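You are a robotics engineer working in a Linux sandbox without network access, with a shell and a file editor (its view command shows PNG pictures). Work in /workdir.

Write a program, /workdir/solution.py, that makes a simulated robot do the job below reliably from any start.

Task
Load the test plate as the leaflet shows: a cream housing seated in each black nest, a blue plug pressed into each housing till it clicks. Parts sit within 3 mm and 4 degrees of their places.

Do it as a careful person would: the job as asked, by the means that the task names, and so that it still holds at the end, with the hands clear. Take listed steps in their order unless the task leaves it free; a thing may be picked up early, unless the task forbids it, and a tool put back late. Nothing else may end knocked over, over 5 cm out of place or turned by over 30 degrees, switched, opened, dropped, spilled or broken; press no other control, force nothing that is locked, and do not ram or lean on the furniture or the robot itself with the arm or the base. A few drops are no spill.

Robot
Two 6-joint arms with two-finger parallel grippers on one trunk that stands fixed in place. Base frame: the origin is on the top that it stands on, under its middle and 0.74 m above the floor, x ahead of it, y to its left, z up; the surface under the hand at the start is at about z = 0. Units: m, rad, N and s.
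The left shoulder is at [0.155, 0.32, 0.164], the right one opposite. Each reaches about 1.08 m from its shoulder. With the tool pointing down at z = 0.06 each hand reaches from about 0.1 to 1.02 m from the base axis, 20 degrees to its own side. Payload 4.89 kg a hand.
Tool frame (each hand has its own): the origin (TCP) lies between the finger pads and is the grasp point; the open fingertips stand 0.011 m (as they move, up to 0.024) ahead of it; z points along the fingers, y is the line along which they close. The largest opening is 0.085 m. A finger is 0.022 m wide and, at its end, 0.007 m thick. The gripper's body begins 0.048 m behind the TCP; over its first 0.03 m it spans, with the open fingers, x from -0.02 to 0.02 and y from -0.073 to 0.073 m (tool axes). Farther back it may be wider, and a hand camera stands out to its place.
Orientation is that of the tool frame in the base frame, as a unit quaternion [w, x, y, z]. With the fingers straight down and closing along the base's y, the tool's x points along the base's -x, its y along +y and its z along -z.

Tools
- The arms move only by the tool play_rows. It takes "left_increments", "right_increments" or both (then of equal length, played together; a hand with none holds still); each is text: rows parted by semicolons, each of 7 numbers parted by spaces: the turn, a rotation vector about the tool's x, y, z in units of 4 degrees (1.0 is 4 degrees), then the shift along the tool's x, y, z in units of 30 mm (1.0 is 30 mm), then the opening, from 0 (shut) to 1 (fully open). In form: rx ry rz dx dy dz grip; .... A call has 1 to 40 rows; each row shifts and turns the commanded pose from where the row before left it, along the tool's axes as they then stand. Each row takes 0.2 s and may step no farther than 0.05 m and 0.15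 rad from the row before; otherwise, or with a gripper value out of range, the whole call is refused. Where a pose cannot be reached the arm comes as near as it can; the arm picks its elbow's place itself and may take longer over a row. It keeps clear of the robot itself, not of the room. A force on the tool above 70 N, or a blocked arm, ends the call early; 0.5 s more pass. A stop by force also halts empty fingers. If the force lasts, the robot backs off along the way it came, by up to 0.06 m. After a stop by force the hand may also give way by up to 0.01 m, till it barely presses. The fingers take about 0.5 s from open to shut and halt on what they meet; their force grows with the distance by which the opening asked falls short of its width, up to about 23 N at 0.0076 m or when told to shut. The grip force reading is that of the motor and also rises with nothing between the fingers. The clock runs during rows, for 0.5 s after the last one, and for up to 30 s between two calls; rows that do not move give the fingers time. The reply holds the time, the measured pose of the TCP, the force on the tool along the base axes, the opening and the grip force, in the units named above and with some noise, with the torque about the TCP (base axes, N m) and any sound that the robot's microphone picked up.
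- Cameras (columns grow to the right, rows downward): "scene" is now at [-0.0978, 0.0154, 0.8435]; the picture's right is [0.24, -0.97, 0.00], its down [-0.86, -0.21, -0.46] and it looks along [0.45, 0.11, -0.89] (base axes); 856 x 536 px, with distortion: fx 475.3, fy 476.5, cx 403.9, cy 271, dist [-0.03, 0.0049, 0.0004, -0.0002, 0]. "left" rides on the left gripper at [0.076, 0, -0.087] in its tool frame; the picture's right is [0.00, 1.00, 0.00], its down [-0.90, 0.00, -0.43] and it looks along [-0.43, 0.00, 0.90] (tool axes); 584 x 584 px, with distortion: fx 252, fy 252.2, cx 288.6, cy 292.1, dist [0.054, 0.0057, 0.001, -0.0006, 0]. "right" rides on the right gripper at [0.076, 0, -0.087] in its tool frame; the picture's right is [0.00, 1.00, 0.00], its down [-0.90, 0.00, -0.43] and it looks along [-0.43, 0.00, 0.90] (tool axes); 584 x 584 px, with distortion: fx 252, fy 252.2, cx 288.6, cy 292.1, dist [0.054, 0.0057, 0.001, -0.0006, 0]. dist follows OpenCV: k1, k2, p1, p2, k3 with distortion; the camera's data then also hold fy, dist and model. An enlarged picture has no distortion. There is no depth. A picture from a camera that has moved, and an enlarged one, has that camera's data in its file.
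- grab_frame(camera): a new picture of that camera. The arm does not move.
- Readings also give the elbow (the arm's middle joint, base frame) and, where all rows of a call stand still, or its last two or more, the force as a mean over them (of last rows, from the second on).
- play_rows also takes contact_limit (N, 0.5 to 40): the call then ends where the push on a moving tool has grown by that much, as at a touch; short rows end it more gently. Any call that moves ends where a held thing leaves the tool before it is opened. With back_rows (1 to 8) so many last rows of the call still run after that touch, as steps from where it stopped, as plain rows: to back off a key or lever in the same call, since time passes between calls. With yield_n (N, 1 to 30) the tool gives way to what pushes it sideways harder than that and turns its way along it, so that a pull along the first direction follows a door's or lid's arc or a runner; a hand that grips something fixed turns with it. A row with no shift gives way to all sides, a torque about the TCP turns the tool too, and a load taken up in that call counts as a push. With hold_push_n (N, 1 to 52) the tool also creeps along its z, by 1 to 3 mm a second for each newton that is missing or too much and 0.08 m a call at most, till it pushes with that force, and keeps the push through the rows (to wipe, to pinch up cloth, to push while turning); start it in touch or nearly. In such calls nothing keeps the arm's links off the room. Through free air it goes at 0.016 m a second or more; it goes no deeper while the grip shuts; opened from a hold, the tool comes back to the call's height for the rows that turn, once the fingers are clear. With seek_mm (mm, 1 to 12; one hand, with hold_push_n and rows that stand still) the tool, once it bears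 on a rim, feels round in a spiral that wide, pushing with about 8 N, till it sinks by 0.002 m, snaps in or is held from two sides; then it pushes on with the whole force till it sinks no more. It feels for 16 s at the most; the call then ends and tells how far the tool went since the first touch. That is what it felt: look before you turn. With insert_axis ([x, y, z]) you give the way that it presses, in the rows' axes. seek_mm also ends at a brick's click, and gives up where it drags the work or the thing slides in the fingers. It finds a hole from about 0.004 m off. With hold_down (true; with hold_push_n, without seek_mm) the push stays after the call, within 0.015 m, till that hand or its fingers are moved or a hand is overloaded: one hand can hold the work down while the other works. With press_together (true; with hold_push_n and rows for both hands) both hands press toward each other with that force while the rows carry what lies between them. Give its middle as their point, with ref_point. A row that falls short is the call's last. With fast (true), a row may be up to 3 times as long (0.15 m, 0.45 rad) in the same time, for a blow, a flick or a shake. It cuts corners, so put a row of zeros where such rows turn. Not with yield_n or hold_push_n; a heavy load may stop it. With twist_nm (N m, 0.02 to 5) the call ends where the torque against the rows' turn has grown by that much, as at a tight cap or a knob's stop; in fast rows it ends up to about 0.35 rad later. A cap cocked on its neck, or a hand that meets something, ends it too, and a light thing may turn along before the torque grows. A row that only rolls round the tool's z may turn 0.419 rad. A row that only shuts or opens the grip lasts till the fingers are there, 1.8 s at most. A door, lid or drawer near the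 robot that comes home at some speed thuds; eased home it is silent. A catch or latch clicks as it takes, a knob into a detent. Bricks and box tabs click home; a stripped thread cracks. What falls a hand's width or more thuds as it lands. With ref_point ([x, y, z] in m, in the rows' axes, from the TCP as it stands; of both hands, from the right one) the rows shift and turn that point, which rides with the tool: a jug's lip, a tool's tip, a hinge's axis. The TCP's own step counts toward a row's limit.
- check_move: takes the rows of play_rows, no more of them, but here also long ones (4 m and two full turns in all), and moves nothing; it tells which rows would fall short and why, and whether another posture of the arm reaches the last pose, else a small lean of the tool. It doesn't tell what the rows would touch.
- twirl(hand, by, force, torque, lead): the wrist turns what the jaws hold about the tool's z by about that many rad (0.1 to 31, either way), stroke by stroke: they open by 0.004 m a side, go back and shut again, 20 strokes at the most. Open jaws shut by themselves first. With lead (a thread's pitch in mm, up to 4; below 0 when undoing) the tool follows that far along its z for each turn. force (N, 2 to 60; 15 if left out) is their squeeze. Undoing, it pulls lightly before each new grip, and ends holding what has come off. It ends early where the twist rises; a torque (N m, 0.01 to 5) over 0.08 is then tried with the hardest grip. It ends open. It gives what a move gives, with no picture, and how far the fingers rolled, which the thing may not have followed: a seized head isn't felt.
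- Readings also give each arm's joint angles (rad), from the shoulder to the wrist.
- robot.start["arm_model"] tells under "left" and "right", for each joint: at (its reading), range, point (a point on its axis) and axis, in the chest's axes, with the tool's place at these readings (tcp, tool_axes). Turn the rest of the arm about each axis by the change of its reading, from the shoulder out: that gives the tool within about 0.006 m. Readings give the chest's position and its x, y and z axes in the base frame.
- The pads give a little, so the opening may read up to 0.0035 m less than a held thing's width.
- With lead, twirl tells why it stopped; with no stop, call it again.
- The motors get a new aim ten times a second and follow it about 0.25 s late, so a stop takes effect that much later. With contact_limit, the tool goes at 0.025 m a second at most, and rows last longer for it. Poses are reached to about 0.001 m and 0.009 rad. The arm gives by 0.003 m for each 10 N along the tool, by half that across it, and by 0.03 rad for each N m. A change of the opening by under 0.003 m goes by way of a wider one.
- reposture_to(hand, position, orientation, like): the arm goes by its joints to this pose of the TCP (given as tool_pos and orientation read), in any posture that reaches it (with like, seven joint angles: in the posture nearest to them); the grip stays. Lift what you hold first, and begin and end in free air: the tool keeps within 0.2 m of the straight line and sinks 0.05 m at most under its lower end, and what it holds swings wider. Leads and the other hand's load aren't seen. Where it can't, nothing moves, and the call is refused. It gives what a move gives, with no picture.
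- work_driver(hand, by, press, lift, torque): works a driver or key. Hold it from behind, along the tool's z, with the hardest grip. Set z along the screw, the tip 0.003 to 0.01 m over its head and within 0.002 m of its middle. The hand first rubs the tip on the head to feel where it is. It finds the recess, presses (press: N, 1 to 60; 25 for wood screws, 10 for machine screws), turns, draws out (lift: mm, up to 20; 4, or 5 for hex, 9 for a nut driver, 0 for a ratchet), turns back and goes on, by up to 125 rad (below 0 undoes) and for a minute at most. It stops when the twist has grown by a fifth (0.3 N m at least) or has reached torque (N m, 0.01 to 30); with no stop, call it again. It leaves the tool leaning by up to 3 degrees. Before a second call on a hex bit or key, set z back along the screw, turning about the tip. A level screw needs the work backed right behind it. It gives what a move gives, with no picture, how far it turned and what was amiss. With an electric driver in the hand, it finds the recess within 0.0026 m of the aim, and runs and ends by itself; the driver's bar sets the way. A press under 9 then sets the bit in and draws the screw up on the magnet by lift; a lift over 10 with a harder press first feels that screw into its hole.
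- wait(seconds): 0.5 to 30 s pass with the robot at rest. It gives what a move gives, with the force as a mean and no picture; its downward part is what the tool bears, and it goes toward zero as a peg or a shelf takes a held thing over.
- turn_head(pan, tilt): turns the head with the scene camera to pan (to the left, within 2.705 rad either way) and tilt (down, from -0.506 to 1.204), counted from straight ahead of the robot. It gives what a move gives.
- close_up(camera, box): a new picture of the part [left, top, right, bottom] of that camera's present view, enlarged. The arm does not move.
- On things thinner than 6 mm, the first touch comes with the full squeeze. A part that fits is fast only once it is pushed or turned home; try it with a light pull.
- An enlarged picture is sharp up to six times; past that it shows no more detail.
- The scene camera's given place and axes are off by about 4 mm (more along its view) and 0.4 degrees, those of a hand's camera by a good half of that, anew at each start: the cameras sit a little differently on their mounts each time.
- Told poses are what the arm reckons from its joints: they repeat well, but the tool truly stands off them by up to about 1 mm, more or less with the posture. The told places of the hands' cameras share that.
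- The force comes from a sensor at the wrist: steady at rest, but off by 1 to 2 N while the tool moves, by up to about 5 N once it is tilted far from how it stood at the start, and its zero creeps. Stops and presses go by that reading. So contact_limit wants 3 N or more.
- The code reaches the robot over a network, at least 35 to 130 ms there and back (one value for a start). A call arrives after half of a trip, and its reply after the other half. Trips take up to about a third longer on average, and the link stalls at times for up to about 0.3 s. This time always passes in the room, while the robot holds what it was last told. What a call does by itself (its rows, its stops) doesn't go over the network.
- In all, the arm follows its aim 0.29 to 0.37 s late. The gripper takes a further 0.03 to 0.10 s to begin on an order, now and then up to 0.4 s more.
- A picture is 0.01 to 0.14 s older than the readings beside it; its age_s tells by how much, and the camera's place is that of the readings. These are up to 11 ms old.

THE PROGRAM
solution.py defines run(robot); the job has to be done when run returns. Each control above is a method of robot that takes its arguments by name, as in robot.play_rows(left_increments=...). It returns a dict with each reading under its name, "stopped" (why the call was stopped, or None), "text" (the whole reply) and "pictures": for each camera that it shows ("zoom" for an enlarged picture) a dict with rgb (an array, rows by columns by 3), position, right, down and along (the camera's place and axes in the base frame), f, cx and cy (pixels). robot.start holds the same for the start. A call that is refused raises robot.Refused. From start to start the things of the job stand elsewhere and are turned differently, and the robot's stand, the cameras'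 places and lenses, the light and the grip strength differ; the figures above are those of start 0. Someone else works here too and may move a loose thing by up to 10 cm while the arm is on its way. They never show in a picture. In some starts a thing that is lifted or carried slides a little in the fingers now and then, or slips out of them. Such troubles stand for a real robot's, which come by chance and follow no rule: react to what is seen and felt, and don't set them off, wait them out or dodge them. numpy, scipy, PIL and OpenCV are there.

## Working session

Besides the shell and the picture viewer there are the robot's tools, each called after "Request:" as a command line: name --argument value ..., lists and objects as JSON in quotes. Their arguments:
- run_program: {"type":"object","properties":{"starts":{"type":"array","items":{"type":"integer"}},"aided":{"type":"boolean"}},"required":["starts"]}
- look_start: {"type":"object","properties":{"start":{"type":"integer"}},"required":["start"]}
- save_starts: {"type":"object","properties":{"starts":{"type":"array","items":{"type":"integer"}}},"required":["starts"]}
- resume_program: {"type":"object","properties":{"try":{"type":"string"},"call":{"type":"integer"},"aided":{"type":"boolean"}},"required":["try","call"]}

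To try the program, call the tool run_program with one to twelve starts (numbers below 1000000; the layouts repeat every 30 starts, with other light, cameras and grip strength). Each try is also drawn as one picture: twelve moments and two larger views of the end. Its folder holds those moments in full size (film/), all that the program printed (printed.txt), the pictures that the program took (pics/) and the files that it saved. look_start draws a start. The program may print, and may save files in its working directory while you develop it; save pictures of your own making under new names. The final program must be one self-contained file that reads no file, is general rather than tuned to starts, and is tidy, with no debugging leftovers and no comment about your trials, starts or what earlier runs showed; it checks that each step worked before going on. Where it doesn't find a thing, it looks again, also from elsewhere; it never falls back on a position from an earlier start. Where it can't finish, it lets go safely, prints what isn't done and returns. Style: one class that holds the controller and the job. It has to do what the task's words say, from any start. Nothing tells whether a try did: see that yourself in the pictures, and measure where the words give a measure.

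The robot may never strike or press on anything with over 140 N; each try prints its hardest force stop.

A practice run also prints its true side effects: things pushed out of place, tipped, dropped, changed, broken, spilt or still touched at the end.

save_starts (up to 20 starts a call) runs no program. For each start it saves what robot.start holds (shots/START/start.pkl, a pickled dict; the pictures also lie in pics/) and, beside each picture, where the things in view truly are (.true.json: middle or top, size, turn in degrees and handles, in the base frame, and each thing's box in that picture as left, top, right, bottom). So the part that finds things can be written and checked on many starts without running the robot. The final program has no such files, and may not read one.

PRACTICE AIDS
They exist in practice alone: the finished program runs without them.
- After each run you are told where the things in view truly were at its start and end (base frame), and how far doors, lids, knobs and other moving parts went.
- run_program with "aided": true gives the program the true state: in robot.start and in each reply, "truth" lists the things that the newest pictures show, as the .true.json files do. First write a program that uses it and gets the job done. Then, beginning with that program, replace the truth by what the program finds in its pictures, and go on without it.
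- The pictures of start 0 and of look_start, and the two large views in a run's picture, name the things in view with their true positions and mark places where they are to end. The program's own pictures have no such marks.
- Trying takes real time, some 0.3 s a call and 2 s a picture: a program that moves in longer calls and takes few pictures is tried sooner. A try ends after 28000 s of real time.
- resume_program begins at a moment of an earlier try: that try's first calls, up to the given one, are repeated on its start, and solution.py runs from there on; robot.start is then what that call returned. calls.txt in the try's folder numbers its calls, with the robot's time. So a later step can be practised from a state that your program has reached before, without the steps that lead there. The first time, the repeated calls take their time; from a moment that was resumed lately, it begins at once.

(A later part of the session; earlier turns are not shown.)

View /workdir/runs/042_start172/film.png

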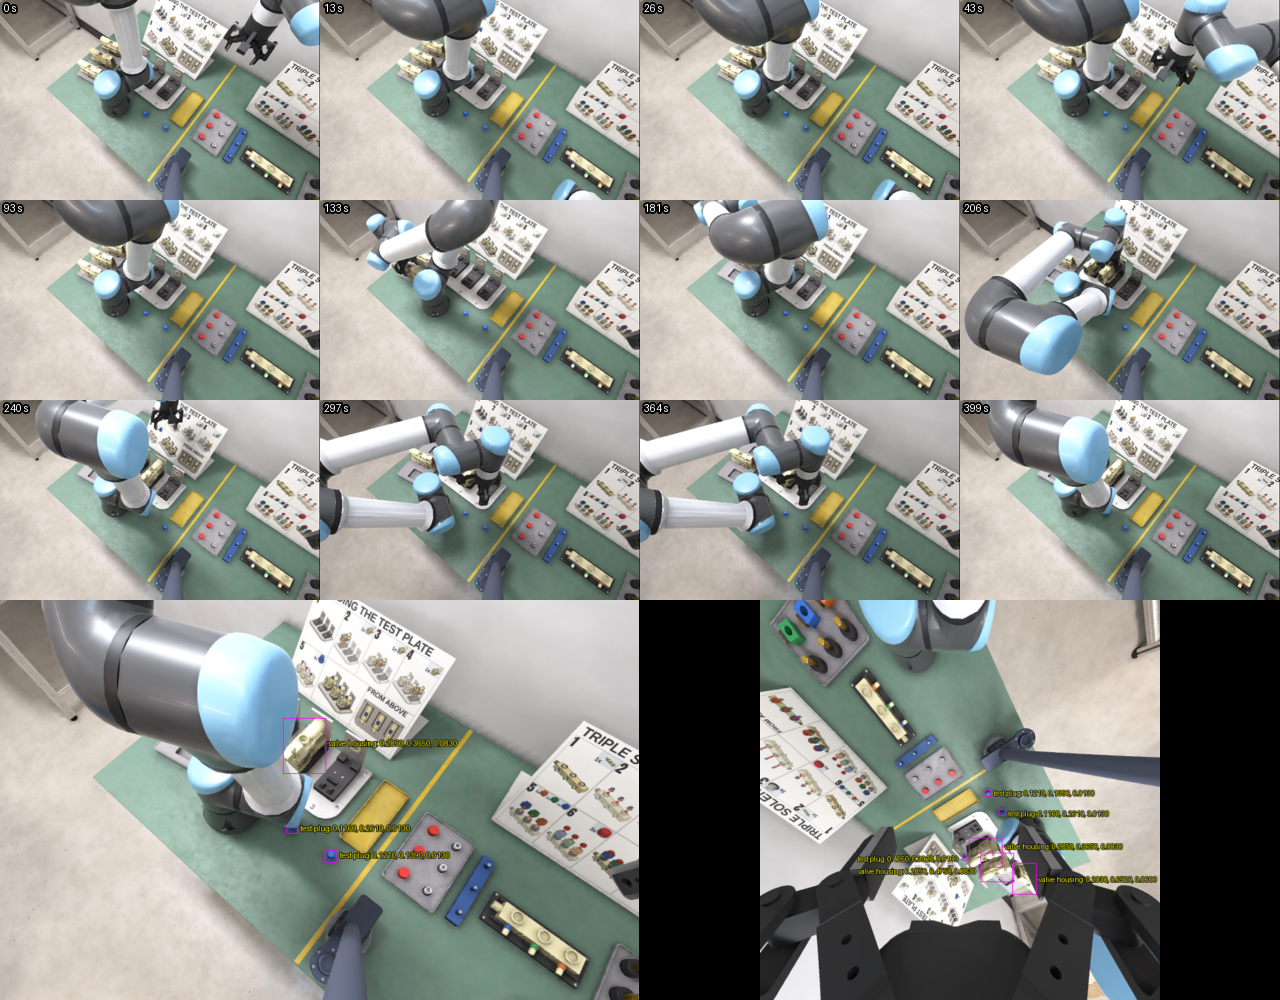

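View /workdir/runs/042_start181/film.png

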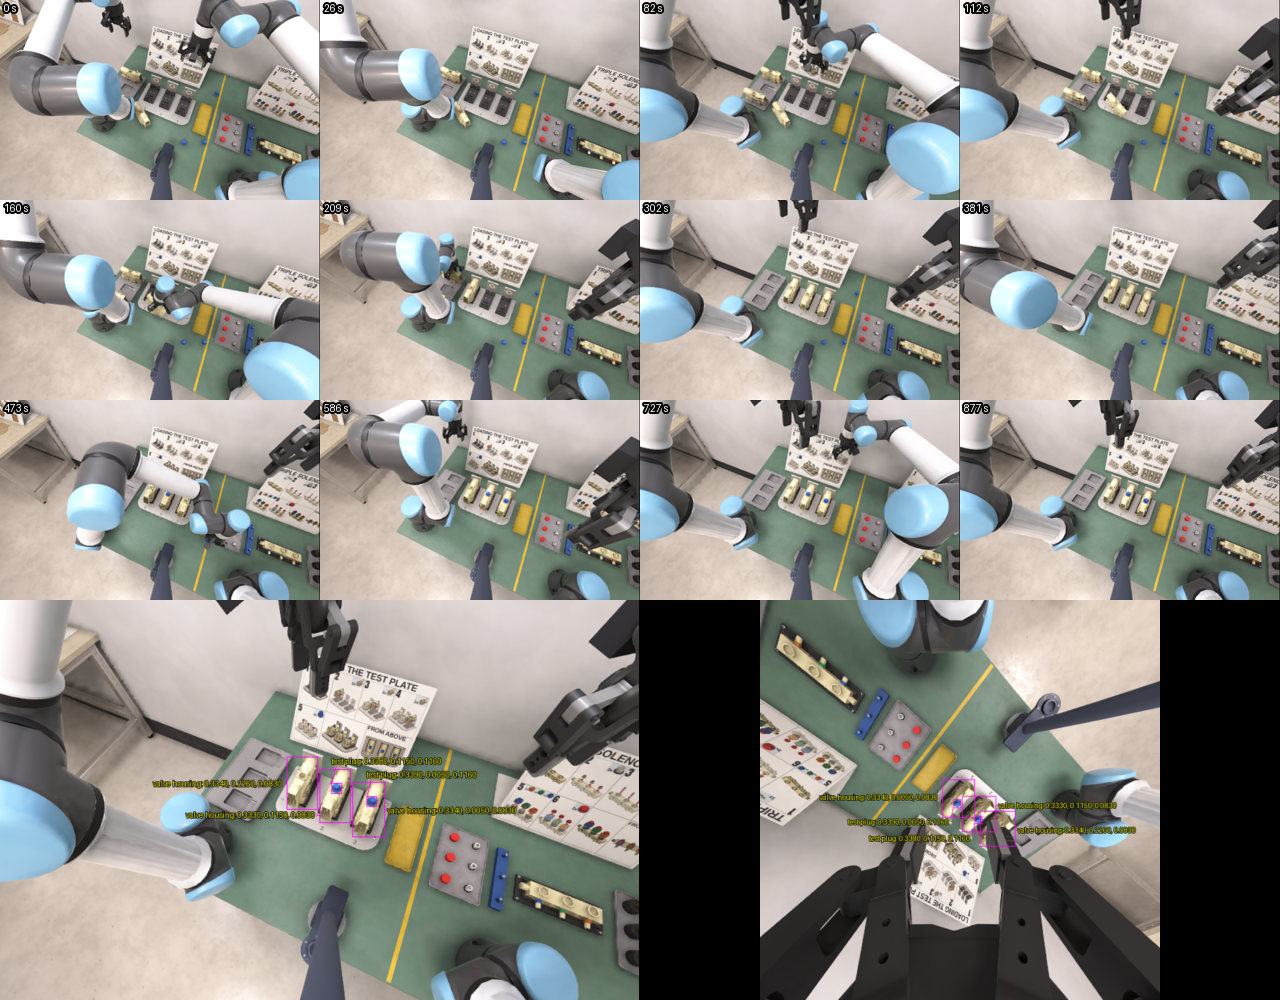

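```bash
cd /workdir; cp dev/final.py dev/old/final_042.py; ls dev | head -150 | tr '\n' ' '; cat dev/mk.sh; cat dev/ed1.py; sed -n 1,420p dev/final.py
```

```text
E24.npy a.log a.png a2.log aa.py b.log b.png bench.py blk.py c1.py core.py d0.log d1.log d2.log d2a.err d2b.err dry.py e1.py e10.py e11.py e12.py e13.py e2.py e20.py e21.py e22.py e23.py e24.py e25.py e3.py e30.py e31.py e4.py e40.py e41.py e42.py e43.py e44.py e45.py e46.py e47.py e48.py e49.py e5.py e50.py e51.py e6.py e7.py e8.py e9.py ed1.py final.py fit_g.png fit_h.png fit_p.png g1.py g2.py g3.py g4.py g5.py g6.py guard.pkl h.log hb.pkl hb.py hb2.py hb3.py hb4.py hb5.py hb6.py ib.py ib2.py ib_housing0.pkl ib_housing1.pkl ib_plug0.pkl ib_plug1.pkl lay lay.py lib0.py lint.py m0.png m1.png m2.png m3.png m4.png mk.sh mkb.py mkst.py mont.py n.sh old old_geom.py p1_geom.py p1_pose.py p2_shape.py p3_arm.py p4_see.py p5_fit.py p6_kind.py p7_plan.py p8_base.py p9_job.py pb.py pb2.py probe_play.py push.py q.py q2.py rb.py rb0.pkl rb1.pkl rb2.py rb3.py rb4.py rb5.py rbr0.pkl rbr1.pkl rect.py rel.npy rp.py rs.py sb.py sb2.py sheet.py st_034_start105_99.pkl st_034_start108_112.pkl st_034_start108_95.pkl st_034_start109_277.pkl st_034_start110_21.pkl st_034_start112_76.pkl st_037_start119_22.pkl st_dry_19_3.pkl st_dry_29_1.pkl st_dry_2_3.pkl st_dry_8_3.pkl t1.py t10.py t11.py t12.py t13.py t14.py t15.py t2.py t3.py t6.py t7.py t8.py t9.py tap.py u1.py cd /workdir/dev
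cat p1_pose.py p2_shape.py p3_arm.py p4_see.py p5_fit.py p6_kind.py p7_plan.py > core.py
cat core.py p9_job.py > final.py
cat final.py tap.py > ../solution.py
import re
def sub(path, old, new):
    s = open(path).read()
    assert s.count(old) == 1, (path, s.count(old), old[:70])
    open(path, 'w').write(s.replace(old, new))
def method(path, name, new, indent='    '):
    s = open(path).read()
    m = re.search(rf'^{indent}def {name}\(.*?(?=^{indent}def |^{indent}# ---|^\S|\Z)' if indent else rf'^def {name}\(.*?\n\n\n', s, re.S | re.M)
    assert m, name
    open(path, 'w').write(s[:m.start()] + (new.strip('\n') + ('\n\n' if indent else '\n\n\n') if new else '') + s[m.end():])
"""Loads the test plate: a housing into each nest, then a plug into each housing."""
import itertools
from contextlib import suppress
from types import SimpleNamespace as Record

import cv2
import numpy as np
from scipy import ndimage
from scipy.optimize import linear_sum_assignment
from scipy.sparse import csr_matrix
from scipy.sparse.csgraph import dijkstra
from scipy.spatial import ConvexHull
from scipy.spatial.distance import cdist
from scipy.spatial.transform import Rotation

MM = 0.001
DEGREE = np.pi / 180
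AHEAD, LEFT, UP = np.eye(3)


# ---------------------------------------------------------------- poses

def length(v):
    return np.linalg.norm(v, axis=-1)


def unit(v):
    return np.asarray(v, float) / np.maximum(length(v), 1e-12)[..., None]


def count_near(spot, others, distance):
    return sum(length((spot - other)[:2]) < distance for other in others)


def wrap(angle):
    return (angle + np.pi) % (2 * np.pi) - np.pi


def pose(rotation, position):
    T = np.tile(np.eye(4), np.shape(position)[:-1] + (1, 1))
    T[..., :3, :3], T[..., :3, 3] = rotation, position
    return T


def shift(x=0.0, y=0.0, z=0.0):
    return pose(np.eye(3), (x, y, z))


def turn(x=0.0, y=0.0, z=0.0):
    return pose(cv2.Rodrigues(np.array([x, y, z], float))[0], (0, 0, 0))


def inverse(T):
    return np.linalg.inv(T)


def place(T, points):
    return np.asarray(points, float) @ T[:3, :3].T + T[:3, 3]


def rotation_of(T):
    return Rotation.from_matrix(T[..., :3, :3]).as_rotvec()


def angle_between(a, b):
    return np.arccos(np.clip((a * b).sum(-1), -1, 1))


def turn_about(point, rotation):
    return shift(*point) @ turn(*rotation) @ shift(*-point)


def apart(A, B):
    """Distance and angle between two poses."""
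    return length((A - B)[..., :3, 3]), length(rotation_of(inverse(A) @ B))


def spun_like(T, other):
    """The pose with T's place and z axis that is turned least from the other pose."""
    about = np.cross(other[:3, 2], T[:3, 2])
    return pose((turn(*unit(about) * angle_between(other[:3, 2], T[:3, 2])) @ other)[:3, :3], T[:3, 3])


def straight(A, B, step):
    """Poses on the straight way from A (left out) to B."""
    distance, angle = apart(A, B)
    count = int(max(distance / step, angle / (3 * step))) + 1
    about = rotation_of(inverse(A) @ B)
    return [pose((A @ turn(*about * s))[:3, :3], A[:3, 3] + s * (B - A)[:3, 3])
            for s in np.arange(1, count + 1) / count]


# ---------------------------------------------------------------- shapes (drawn in mm)

def block(x, y, z):
    return list(itertools.product(x, y, z))


def rounded(x, y, radius, heights):
    """Upright prism on a rectangle with round corners."""
    corners = [(x[1] - radius, y[1] - radius), (x[0] + radius, y[1] - radius),
               (x[0] + radius, y[0] + radius), (x[1] - radius, y[0] + radius)]
    return [(cx + radius * np.cos(a), cy + radius * np.sin(a), z)
            for k, (cx, cy) in enumerate(corners)
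            for a in (k + np.arange(4) / 3) * np.pi / 2 for z in heights]


def turned(axis, centre, *sections):
    """Round body along an axis; each section is (place on the axis, radius)."""
    return [np.insert(np.add(centre, radius * np.array([np.cos(a), np.sin(a)])), axis, along)
            for along, radius in sections for a in np.arange(24) * np.pi / 12]


def shape(solids, soft=(), circles=(), spacing=2.5):
    """Model made of convex solids, with points along every edge that a picture may show.

    Edges of soft solids show in outline only. Circles are marks on a face:
    (axis, side that faces out, centre, place on the axis, radius).
    An edge row holds point, direction, both face normals and whether it is sharp.
    """
    rows, planes, corners = [], [], []
    for number, points in enumerate([*solids, *soft]):
        points = np.array(points, float)
        hull = ConvexHull(points)
        corners.append(points[hull.vertices] * MM)
        planes.append(np.unique(hull.equations.round(5), axis=0) * (1, 1, 1, MM))
        for face, neighbours in enumerate(hull.neighbors):
            for opposite, other in enumerate(neighbours):
                first, second = hull.equations[[face, other], :3]
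                if other < face or first @ second > 0.9995:
                    continue
                a, b = points[np.delete(hull.simplices[face], opposite)]
                count = max(1, round(length(b - a) / spacing))
                sharp = number < len(solids) and first @ second < 0.75
                rows += [[*(a + (b - a) * (k + 0.5) / count) * MM, *unit(b - a), *first, *second, sharp]
                         for k in range(count)]
    for axis, side, centre, along, radius in circles:
        normal = np.eye(3)[axis] * side
        for a in np.linspace(0, 2 * np.pi, max(10, int(9 * radius / spacing)), endpoint=False):
            spoke = np.insert([np.cos(a), np.sin(a)], axis, 0)
            point = np.insert(np.array(centre, float), axis, along) + radius * spoke
            rows.append([*point * MM, *np.cross(normal, spoke), *normal, *normal, True])
    points = np.vstack(corners)
    return Record(edges=np.array(rows), planes=planes, corners=corners, points=points,
                  middle=(points.min(0) + points.max(0)) / 2, size=np.ptp(points, axis=0),
                  boxes=np.array([(part.min(0), part.max(0)) for part in corners]))


# Housing: origin under the middle of its foot, x toward the connector, the tube at -x.
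HOUSING = shape(
    solids=[
        [(x, y, z) for x, z in ((45.2, 0), (9.8, 0), (0, 4), (-11, 14), (45.2, 14)) for y in (-23.5, 23.5)],
        block((-22, 45.5), (-22.6, 22.6), (33, 66.3)),
        block((-22, 11.7), (-23.8, 23.8), (62.7, 66.5)),
        block((47, 72.5), (-12.9, 12.9), (90.8, 92.3)),
        *(block((71.2, 73.5), (side * y, side * (y + 2.3)), z)
          for side in (1, -1) for y, z in ((15.7, (11, 68.5)), (11.9, (67, 92.6)))),
        block((-57.5, -22), (-22.8, 22.8), (65, 66.8)),
        turned(0, (0, 70.3), (-73.5, 19.2), (-68.7, 19.2)),
        turned(2, (-4.9, 0), (66, 14.5), (80.6, 14.5)),
    ],
    soft=[
        block((47, 72.5), (-17, 17), (11, 67.3)),
        block((47, 72), (-12.8, 12.8), (60, 92)),
        rounded((-70.5, 46), (-25.3, 25.3), 7, (19.8, 32.8)) + rounded((-70.5, 46), (-23.5, 23.5), 5, (14.3,)),
        rounded((-22, 46), (-26, 26), 4, (32, 45.3)),
        turned(0, (0, 70.3), (-68.7, 18), (-32.4, 17.5), (-17.5, 11)),
        rounded((11.3, 45.2), (-15, 15), 4, (66, 83)) + rounded((12.8, 45.2), (-13, 13), 3, (85.5,)),
        turned(1, (45.3, 97.1), (7.5, 7.3), (11.2, 7.3)) + block((38, 52.6), (7.5, 11.2), (85,)),
    ],
    circles=[(2, 1, (-4.9, 0), 80.6, 11.5), (0, -1, (0, 70.3), -73.5, 15.2),
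             (2, 1, (69, -9.7), 94.5, 1.6), (2, 1, (69, 9.7), 94.5, 1.6)])

# Plug: origin under the middle of its spigot.
PLUG = shape(
    solids=[],
    soft=[turned(2, (0, 0), (7.5, 14.35), (8.8, 14.35), (10, 13.8)),
          turned(2, (0, 0), (0, 9.6), (2, 10.9), (7.5, 10.9)),
          turned(2, (0, 0), (10, 8.8), (25, 8.8), (26, 7.9))],
    circles=[(2, 1, (0, 0), 26, 7.9), (2, 1, (0, 0), 10, 13.8)], spacing=1.5)

# Plate: origin on the bench under the middle nest's screws, x toward the uprights.
NEST_Y = (110, 0, -110)
PLATE = shape(
    solids=[rounded((-126.5, 0), (-174, 174), 46, (0, 12)) + block((72,), (-174, 174), (0, 12))]
    + [np.add(solid, (0, y, 0)) for y in NEST_Y for solid in (
        rounded((-68.5, 54.5), (-33.6, 33.6), 3, (12, 30)),
        block((32.5, 54.5), (11, 33.6), (30, 43.3)),
        block((32.5, 54.5), (-33.6, -11), (30, 43.3)),
        block((54.8, 62), (-33.6, 33.6), (12, 133.3)))],
    circles=[mark for y in NEST_Y for mark in (
        (2, 1, (0, y - 12), 30.3, 3.1), (2, 1, (0, y + 12), 30.3, 3.1), (0, -1, (y, 101.5), 54.5, 17.3))],
    spacing=4)
NEST_TOPS = shape([block((-68.5, 54.5), (y - 33.6, y + 33.6), (28, 30)) for y in NEST_Y], spacing=50)
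PLATE_TOPS = sorted({0, *PLATE.boxes[:, 1, 2]})[:-1]


def plate_top(point):
    """The height of the plate or nest at a point in the plate's frame; zero beside it."""
    return max([box[1, 2] for box, planes in zip(PLATE.boxes, PLATE.planes)
                if (planes @ (*point[:2], box[:, 2].mean(), 1) < 0).all()], default=0)


# The pads of the open fingers, in the tool frame.
PADS = shape([[(x, side * y, z)
               for x, inner, tip in ((11.2, 44, 9.3), (7.7, 43.8, 12.5), (-7.3, 42.8, 12.5), (-10.8, 42.6, 9.3))
               for y in (inner, 49.2) for z in (tip, -25)] for side in (1, -1)], spacing=1.5)

# Leaflet: origin under the middle of its lower edge, from which it leans back along x.
BOARD = shape([[(x + thick, y, z) for x, z in ((0, 0), (150, 264)) for y in (-210, 210) for thick in (0, 2)]],
              spacing=10)
BOARD_FOOT = shape([block((0, 100), (-210, 210), (0, 1))], spacing=50)


# ---------------------------------------------------------------- arms

SIDE = {"left": -1, "right": 1}
OTHER = {"left": "right", "right": "left"}
JOINT_LOW = np.array([-2.9, -1.6, 0.25, -1.1, 0.4, -3.02])
JOINT_HIGH = np.array([2.9, 1.9, 2.83, 4.7, 2.74, 3.02])
UPPER_ARM, FOREARM, OFFSET, WRIST, HAND = 0.425, 0.392, 0.134, 0.1, 0.242
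# Limbs: base, shoulder, upper arm, elbow, forearm and the three parts of the wrist.
LIMB_RADII = np.array([0.06, 0.06, 0.05, 0.055, 0.04, 0.04, 0.04, 0.04])
LIMB_HULLS = np.array([0.075, 0.061, 0.081, 0.07, 0.06, 0.056, 0.056, 0.056])
# Where the balls of each limb's hull sit along it; the forearm's hull juts out past the wrist.
LIMB_BALLS = np.array([(limb, s) for limb, count in enumerate((0, 4, 10, 3, 10, 4, 4, 3))
                       for s in np.linspace(0, 1.06 if limb == 4 else 1, count)])
WIDEST = 0.085
DOWN = turn(y=np.pi)
CAMERA = shift(0.076, 0, -0.087) @ turn(y=-25.5 * DEGREE) @ turn(z=np.pi / 2)


def shoulder_of(hand):
    return np.array([0.06, -0.42 * SIDE[hand], 0.164])


def forward(hand, joints):
    """Tool poses and the ends of the limbs for a table of joint angles."""
    side, shoulder = SIDE[hand], shoulder_of(hand)
    q = np.atleast_2d(joints).T[..., None]
    out = AHEAD * np.cos(q[0]) + LEFT * np.sin(side * q[0])
    aside = side * np.cross(UP, out)
    upper, fore, raised = (out * np.sin(a) + UP * np.cos(a) for a in (q[1], q[1] + q[2], q[1] + q[2] - q[3]))
    link = side * np.cross(aside, raised)
    elbow = shoulder + UPPER_ARM * upper
    cuff = elbow + FOREARM * fore + 0.007 * aside
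    knee = cuff + (OFFSET - 0.007) * aside
    wrist = knee + WRIST * link
    z = aside * np.cos(q[4]) - raised * np.sin(q[4])
    x = -link * np.cos(q[5]) - np.cross(z, link) * np.sin(side * q[5])
    limbs = np.stack(np.broadcast_arrays(
        shoulder - 0.164 * UP, shoulder + 0.02 * UP,
        shoulder + 0.038 * aside, shoulder + 0.15 * aside,
        shoulder + 0.138 * aside - 0.009 * upper, shoulder + 0.138 * aside + 0.4 * upper,
        elbow + 0.027 * aside, elbow + 0.147 * aside,
        elbow + 0.007 * aside, cuff,
        cuff - 0.02 * aside, cuff + 0.12 * aside,
        knee - 0.01 * link, knee + 0.11 * link,
        wrist - 0.02 * z, wrist + 0.06 * z), 1)
    return pose(np.stack([x, np.cross(z, x), z], -1), wrist + HAND * z), limbs.reshape(-1, 8, 2, 3)


def solve(hand, tools):
    """Joint angles (elbow up) for a table of tool poses; NaN where a pose is too far or too near."""
    side = SIDE[hand]
    x, _, z, tcp = np.reshape(tools, (-1, 4, 4))[:, :3].transpose(2, 0, 1)
    wrist = tcp - HAND * z - shoulder_of(hand)
    with np.errstate(invalid="ignore", divide="ignore"):
        swing = side * np.arctan2(wrist[:, 1], wrist[:, 0]) - np.arcsin(OFFSET / length(wrist[:, :2]))
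        out = AHEAD * np.cos(swing)[:, None] + LEFT * np.sin(side * swing)[:, None]
        aside = side * np.cross(UP, out)
        link = side * unit(np.cross(z, aside))
        knee = wrist - WRIST * link
        reach, height = (knee * out).sum(1), knee[:, 2]
        bend = np.arccos((reach ** 2 + height ** 2 - UPPER_ARM ** 2 - FOREARM ** 2) / (2 * UPPER_ARM * FOREARM))
    lift = np.arctan2(reach, height) - np.arctan2(FOREARM * np.sin(bend), UPPER_ARM + FOREARM * np.cos(bend))
    pitch = np.arctan2(-link[:, 2], (link * out).sum(1))
    roll = side * np.arctan2(-(x * np.cross(z, link)).sum(1), -(x * link).sum(1))
    return np.stack([wrap(swing), lift, bend, wrap(lift + bend - pitch - 1.8) + 1.8,
                     angle_between(aside, z), roll], 1)


def hanging(hand, swing, reach, height, roll=0.0):
    """Joint angles with the tool straight down, so far out from the shoulder and so high."""
    side = SIDE[hand]
    tool = (shift(*shoulder_of(hand)[:2]) @ turn(z=side * swing)
            @ shift(reach, side * OFFSET, height) @ turn(z=roll) @ DOWN)
    return solve(hand, tool)[0]


def fingertip(opening):
    """How far the fingertips stand ahead of the TCP; they swing forward as they close."""
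    return np.sqrt(0.0575 ** 2 - (opening / 2 - 0.0057) ** 2) - 0.033


def gripper_balls(opening):
    """Balls (x, y, z, radius) that fill the gripper and its camera, in the tool frame."""
    half, tip = opening / MM / 2, fingertip(opening) / MM
    knuckle, crank = np.array([half + 24, tip - 48]), np.array([54 + 0.28 * half, -76 + 0.2 * half])
    finger = [(x, half + 3.6, tip - 3.6, 3.8) for x in (-7.5, 0, 7.5)]
    finger += [(x, half + 5.8, tip - back, 6) for x in (-5.5, 5.5) for back in (11, 20, 29)]
    finger += [(x, half + 14, tip - 38, 8) for x in (-6, 6)]
    finger += [(x, *knuckle + s * (crank - knuckle), 8.5) for x in (-6, 6) for s in np.linspace(0, 1, 4)]
    finger += [(x, half * s + 8, (tip - 37) * s - 60 * (1 - s), 7.5) for x in (-12, 12) for s in (0.5, 0.85)]
    body = [(0, y, -68, 21) for y in (-26, 0, 26)] + [(0, 0, z, 40) for z in (-108, -135, -165)]
    body += [(81, 0, -98, 22), (58, 0, -115, 18)] + [(-44, y, z, 19) for y in (-8, 8) for z in (-94, -110)]
    return np.vstack([finger, np.multiply(finger, (1, -1, 1, 1)), body]) * MM


def rod(a, b, radius):
    """Obstacle: a round bar from a to b."""
    way = unit(np.subtract(b, a))
    across = unit(np.cross(way, (0.36, 0.48, 0.8)))
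    return Record(pose=pose(np.c_[way, across, np.cross(way, across)], a), radius=radius,
                  boxes=np.array([[(0, 0, 0), (length(np.subtract(b, a)), 0, 0)]]))


def solid(boxes, where=np.eye(4), margin=0.0):
    """Obstacle: boxes (low corner, high corner) in a frame."""
    return Record(pose=where, radius=margin, boxes=np.array(boxes, float))


TRUNK = [rod((0, 0, 0), (0, 0, 0.09), 0.052), rod((-0.035, 0, 0.17), (-0.11, 0, 0.86), 0.04),
         rod((-0.11, 0, 0.8), (-0.11, 0, 0.9), 0.09), solid([[(-0.09, -0.032, 0.1), (0.068, 0.032, 0.18)]])]
ROOMY = 0.03


def room_gaps(centres, radii, obstacles):
    """Gap between each ball and the nearest obstacle, up to ROOMY."""
    flat, sizes = centres.reshape(-1, 3), np.broadcast_to(radii, centres.shape[:-1]).ravel()
    gaps = np.full(len(flat), ROOMY)
    for obstacle in obstacles:
        local = (flat - obstacle.pose[:3, 3]) @ obstacle.pose[:3, :3]
        low, high = obstacle.boxes[:, 0], obstacle.boxes[:, 1]
        outside = np.maximum(low.min(0) - local, local - high.max(0))
        near = np.flatnonzero((outside < (sizes + obstacle.radius + ROOMY)[:, None]).all(1))
        outside = np.maximum(low - local[near, None], local[near, None] - high)
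        distance = length(np.maximum(outside, 0)) + np.minimum(outside.max(2), 0)
        gaps[near] = np.minimum(gaps[near], distance.min(1) - sizes[near] - obstacle.radius)
    return gaps.reshape(centres.shape[:-1])


def limb_gaps(centres, radii, limbs, which):
    """Least gap between the balls and some limbs of the same arm, for each posture."""
    start, way = limbs[:, which, 0], limbs[:, which, 1] - limbs[:, which, 0]
    offset = centres[:, :, None] - start[:, None]
    along = np.clip(np.einsum("nbkc,nkc->nbk", offset, way) / (way * way).sum(-1)[:, None], 0, 1)
    distance = length(offset - along[..., None] * way[:, None])
    return (distance - LIMB_RADII[which] - radii[:, None]).min((1, 2))


def clearance(hand, joints, balls, obstacles):
    """Least gap to the room and to the arm itself for each posture; -1 where it can't be taken.

    The balls ride with the tool; each posture may have a table of its own.
    """
    joints = np.atleast_2d(joints)
    balls = np.broadcast_to(balls, (len(joints), *balls.shape[-2:]))
    gaps = np.full(len(joints), -1.0)
    valid = np.flatnonzero(((joints > JOINT_LOW) & (joints < JOINT_HIGH)).all(1))
    limb, share = LIMB_BALLS[:, 0].astype(int), LIMB_BALLS[:, 1:]
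    for first in range(0, len(valid), 200):
        rows = valid[first:first + 200]
        tools, limbs = forward(hand, joints[rows])
        held = balls[rows, :, :3] @ tools[:, :3, :3].transpose(0, 2, 1) + tools[:, None, :3, 3]
        radii = balls[rows[0], :, 3]
        arm = limbs[:, limb, 0] * (1 - share) + limbs[:, limb, 1] * share
        gaps[rows] = np.min([
            room_gaps(held, radii, obstacles).min(1),
            2 * room_gaps(arm, LIMB_HULLS[limb], obstacles).min(1),
            limb_gaps(held, radii, limbs, [0, 1, 2, 4]) - 0.025,
            limb_gaps(arm[:, limb > 4], LIMB_RADII[limb[limb > 4]], limbs, [0, 1, 2]) - 0.036,
            length(limbs[:, 7, 0, :2] - shoulder_of(hand)[:2]) - OFFSET - 0.01], 0)
    return gaps


def free_swings(hand, swing, obstacles):
    """How far the arm's first joint can turn each way before the low end of the upper arm meets something."""
    ends = []
    for limit in (JOINT_LOW[0], JOINT_HIGH[0]):
        swings = np.linspace(swing, limit, 300)
        gaps = room_gaps(forward(hand, np.c_[swings, np.zeros((300, 5))])[1][:, 2, 0], LIMB_HULLS[2], obstacles)
        blocked = np.flatnonzero(gaps < min(gaps[0] - 0.2 * MM, 4 * MM))
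        ends.append(swings[max(blocked[0] - 1, 0)] if len(blocked) else limit)
    return ends


def arm_rods(hand, joints, spare=0.0):
    """An arm as obstacles for the other one."""
    (tool,), (limbs,) = forward(hand, joints)
    radii = LIMB_RADII + np.where(np.arange(8) < 2, 0.02, 0.035) + spare
    return [rod(*ends, radius) for ends, radius in zip(limbs, radii)] + [
        rod(*place(tool, [(0, 0, -0.03), (0, 0, -0.13)]), 0.12 + spare)]


def sweep(start, end, step):
    """Joint angles on the straight way from start (left out) to end."""
    return np.linspace(start, end, int(np.abs(end - start).max() / step) + 2)[1:]


def cheapest_way(nodes, costs, needs, gaps_of):
    """The numbers of the postures on the cheapest free way from the first to the last, or None.

    A leg is tested only when the cheapest way uses it; needs is the gap wanted at each posture.
    """
    free = set()
    for _ in range(80):
        total, before = dijkstra(csr_matrix(costs), directed=False, indices=len(nodes) - 1, return_predecessors=True)
        if np.isinf(total[0]):
            break
        way = [0]
        while way[-1] != len(nodes) - 1:
            way.append(before[way[-1]])
        for a, b in set(zip(way, way[1:])) - free:
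            postures = sweep(nodes[a], nodes[b], 0.025)
            if (gaps_of(postures) < np.linspace(needs[a], needs[b], len(postures) + 1)[1:]).any():
                costs[a, b] = costs[b, a] = 0
            else:
                free.add((a, b))
        if free.issuperset(zip(way, way[1:])):
```

```bash
cd /workdir; cat dev/tap.py; cat dev/n.sh
```

```text
# ---- development tap (not part of the final program)
import pickle, time, traceback


class Tap:
    def __init__(s, robot):
        s.r, s.start, s.Refused, s.log, s.truth = robot, robot.start, robot.Refused, [], {}
        s.keep('start', {}, robot.start)

    def keep(s, name, args, reply):
        r = dict(reply)
        if r.get('pictures'):
            r['pictures'] = {c: {**p, 'rgb': cv2.imencode('.png', p['rgb'], [cv2.IMWRITE_PNG_COMPRESSION, 1])[1]} for c, p in r['pictures'].items()}
        s.log.append((name, args, r))
        if reply.get('truth'): s.truth = reply['truth']

    def __getattr__(s, name):
        def call(**args):
            if time.process_time() > 1500: raise TimeoutError('dev cap')
            reply = getattr(s.r, name)(**args)
            s.keep(name, args, reply)
            return reply
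        return call


def heading(T): return np.arctan2(T[1, 0], T[0, 0])


def mm(v): return np.round(np.asarray(v) * 1000, 1).tolist()


class Dev(PlateLoader):
    notes = []

    def note(s, *a):
        s.notes.append(f"[{len(s.robot.log) - 1} t{s.reading['t']:.0f}] " + ' '.join(map(str, a)))

    def true_of(s, part):
        tr = s.robot.truth
        tr = tr.get('things', []) if isinstance(tr, dict) else tr
        c = place(part.pose, part.kind.model.middle)
        t = [t for t in tr if part.kind.name in t['name']]
        est = f"{part.kind.name}{mm(c)} y{heading(part.pose) / DEGREE:.1f} t{angle_between(part.pose[:3, 2], UP) / DEGREE:.1f}"
        if not t: return est
        t = min(t, key=lambda t: length(c - t['centre']))
        return est + f" | err{mm(c - t['centre'])} y{t['yaw']} t{t['tilt']}"

    def map_bench(s, views):
        ok = super().map_bench(views)
        s.note('plate', mm(s.plate[:3, 3]), round(heading(s.plate) / DEGREE, 1), ok, 'leaflet', mm(s.fixtures[1].pose[:3, 3]) if len(s.fixtures) > 1 else None)
        s.note('mounts', {h: (mm(CAMERA[:3, 3] - m.eye), float(round(m.agreement, 2))) for h, m in s.mounts.items()})
        return ok

    def find_parts(s, views, *k):
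        n = list(s.parts); IDENT.clear()
        super().find_parts(views, *k)
        s.note('identify', IDENT)
        for p in s.parts:
            if not any(p is q for q in n): s.note('found', s.true_of(p))

    def locate(s, *a):
        WORTHS.clear()
        try: return super().locate(*a)
        finally: s.worths.append((WORTHS[:1], sorted(WORTHS[1:])[::-1][:3]))

    def find_again(s, part, view):
        s.worths = []
        try: super().find_again(part, view)
        finally: s.note('again', s.true_of(part), *s.worths)

    def measure_held(s, view, **k):
        AGREE.clear(); before = s.held.pose
        try: super().measure_held(view, **k)
        finally: s.note('held', s.true_of(s.held.part), max(AGREE), 'moved', mm((s.held.pose - before)[:3, 3]), np.round(rotation_of(s.held.pose @ inverse(before)) / DEGREE, 1))

    def measure_plate(s, view):
        AGREE.clear()
        try: super().measure_plate(view)
        finally: s.note('plate', mm(s.plate[:2, 3]), round(heading(s.plate) / DEGREE, 2), AGREE)

    def is_in_place(s, h, view):
        try: return super().is_in_place(h, view)
        finally: s.note('place', s.true_of(h), max(AGREE[-11:]), round(float(colour_shares(h.kind, h.pose, s.clear_for(view, h))[0]), 2))

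    def measure_placed(s, p, view):
        aim, a = super().measure_placed(p, view)
        if s.inspecting:
            d = inverse(aim) @ p.pose
            s.note('INSPECT', s.true_of(p), 'off', mm(d[:2, 3]), round(heading(d) / DEGREE, 1), round(a, 2))
        return aim, a

    inspecting = False

    def inspect(s):
        s.inspecting = True
        try: super().inspect()
        finally: s.inspecting = False

    def let_go(s):
        if SHOVE and s.held.part.clicked:
            h, r = s.held.hand, s.random.uniform(-1, 1, 3)
            c = (s.tool(h) @ s.held.pose)[:3, 3]
            s.line(h, shift(r[0] * 3 * MM, r[1] * 3 * MM) @ turn_about(c, UP * r[2] * 6 * DEGREE) @ s.tool(h), 0.002, contact_limit=5)
            s.note('SHOVE', np.round(r * (3, 3, 6), 1))
        super().let_go()

    def choose_move(s):
        t = time.process_time(); m = super().choose_move()
        if m is None: s.note('NO MOVE')
        else:
            G = m.part.pose @ m.part.kind.grasps.tool[m.first]
            s.note('MOVE', m.hand, m.part.kind.name, mm(m.part.pose[:2, 3]), '>', m.nest, mm(m.goal[:2, 3]), f"cost {m.cost:.2f} lean {angle_between(G[:3, 2], -UP) / DEGREE:.0f} g{m.first} {time.process_time() - t:.1f}s")
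        return m

    drop = None
    forced = 0

    def next_move(s):
        lost = s.last_seen is not None and s.drop is not None and s.missing()
        if PUSH and lost:
            s.search_parts(); p = s.parts[-1]; s.look_over([p])
            m = s.plan_pushing(p) if p.nest is None else None
            if m: return m
        return super().next_move()

    def push(s, m):
        p = m.pushed; G = p.pose @ m.part.kind.grasps.tool[m.first]
        s.note('PUSH', m.hand, s.true_of(p), 'by', mm((m.goal - p.pose)[:3, 3]), f"lean {angle_between(G[:3, 2], -UP) / DEGREE:.0f}")
        super().push(m)

    def travel(s, hand, goal):
        if s.held and DROPS:
            if s.drop is None:
                s.rng = np.random.default_rng(int(1e4 * abs(sum(s.robot.start['right_tool_pos']))) + DROPS[0])
                s.drop = {k: 0 for k in DROPS[1]}; s.carries = {'housing': 0, 'plug': 0}
                s.plan = [(k, s.rng.integers(1, 4)) for k in DROPS[1]]
            k = s.held.part.kind.name; s.carries[k] += 1
            if (k, s.carries[k]) in s.plan: s.dropping = True
        return super().travel(hand, goal)

    dropping = False

    def play(s, hand, poses, **g):
        if s.dropping:
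            s.dropping = False
            k = max(1, int(s.rng.uniform(0.1, 0.97) * len(poses)))
            P = np.array([s.tool(hand), *poses[:k + 2], *[poses[:k + 2][-1]] * 5])[:41]
            st = inverse(P[:-1]) @ P[1:]
            grip = [0] * min(k, 33) + [min(1, s.opening(hand) / WIDEST + 0.3)] * 4 + [0] * 40
            rows = np.c_[rotation_of(st) / (4 * DEGREE), st[:, :3, 3] / 0.03, grip[:len(st)]]
            s.reading = s.robot.play_rows(**{hand + '_increments': '; '.join(' '.join(f'{v:.5f}' for v in r) for r in rows)})
            s.note('INJECTED DROP', mm(poses[k - 1][:3, 3]))
            poses = [s.tool(hand)] * 3
        try:
            return super().play(hand, poses, **g)
        except RuntimeError as e:
            s.note('PLAY', e, mm(s.tool(hand)[:3, 3]), s.reading[hand + '_ft_force']); raise
        finally:
            heard = [l for l in s.reading['text'].split('\n') if 'heard' in l or 'leant' in l]
            if len(poses) and (heard or (g and s.reading['stopped'])):
                s.note('  stop' if s.reading['stopped'] else '  ran', 'left', mm((s.tool(hand) - poses[-1])[:3, 3]), s.reading[hand + '_ft_force'], heard, list(g))

    def set_grip(s, hand, opening):
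        super().set_grip(hand, opening)
        if opening == 0: s.note('  grip', s.opening(hand))

    def recover(s, *a):
        s.note('RECOVER', traceback.format_exc().strip().split('\n')[-1])
        return super().recover(*a)


DROPS, SHOVE, PUSH = None, False, False
WORTHS, AGREE, IDENT = [], [], []
_refit, _fit, _identify = refit, fit, identify


def refit(*a):
    r = _refit(*a); WORTHS.append(round(float(r[1]), 2)); return r


def identify(*a):
    r = _identify(*a); IDENT.append(round(float(r[1]), 2)); return r


def fit(*a, **k):
    r = _fit(*a, **k); AGREE.append(round(float(r[1]), 2)); return r


PLATE_AT = (0.355, 0.064)


def run(robot):
    if robot.start['t'] > 1:
        globals()['find_plate'] = lambda views: (shift(*PLATE_AT), 0.9)
    tap = Tap(robot)
    job = Dev(tap)
    try:
        job.work()
    except Exception:
        job.note(traceback.format_exc()); print(traceback.format_exc()[-300:])
    finally:
        open('notes.txt', 'w').write('\n'.join(job.notes) + '\n')
        pickle.dump(tap.log, open('tap.pkl', 'wb'))
# n.sh run from to : notes between call numbers
awk -v a=${2:-0} -v b=${3:-9999} '{n=substr($1,2)+0; if(n>=a&&n<=b) print}' /workdir/runs/$1/notes.txt | sed 's/the commanded pose is now the measured one//; s/np.float64//g; s/, /,/g; s/\[.contact_limit.\]//' | cut -c1-${4:-190}
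```

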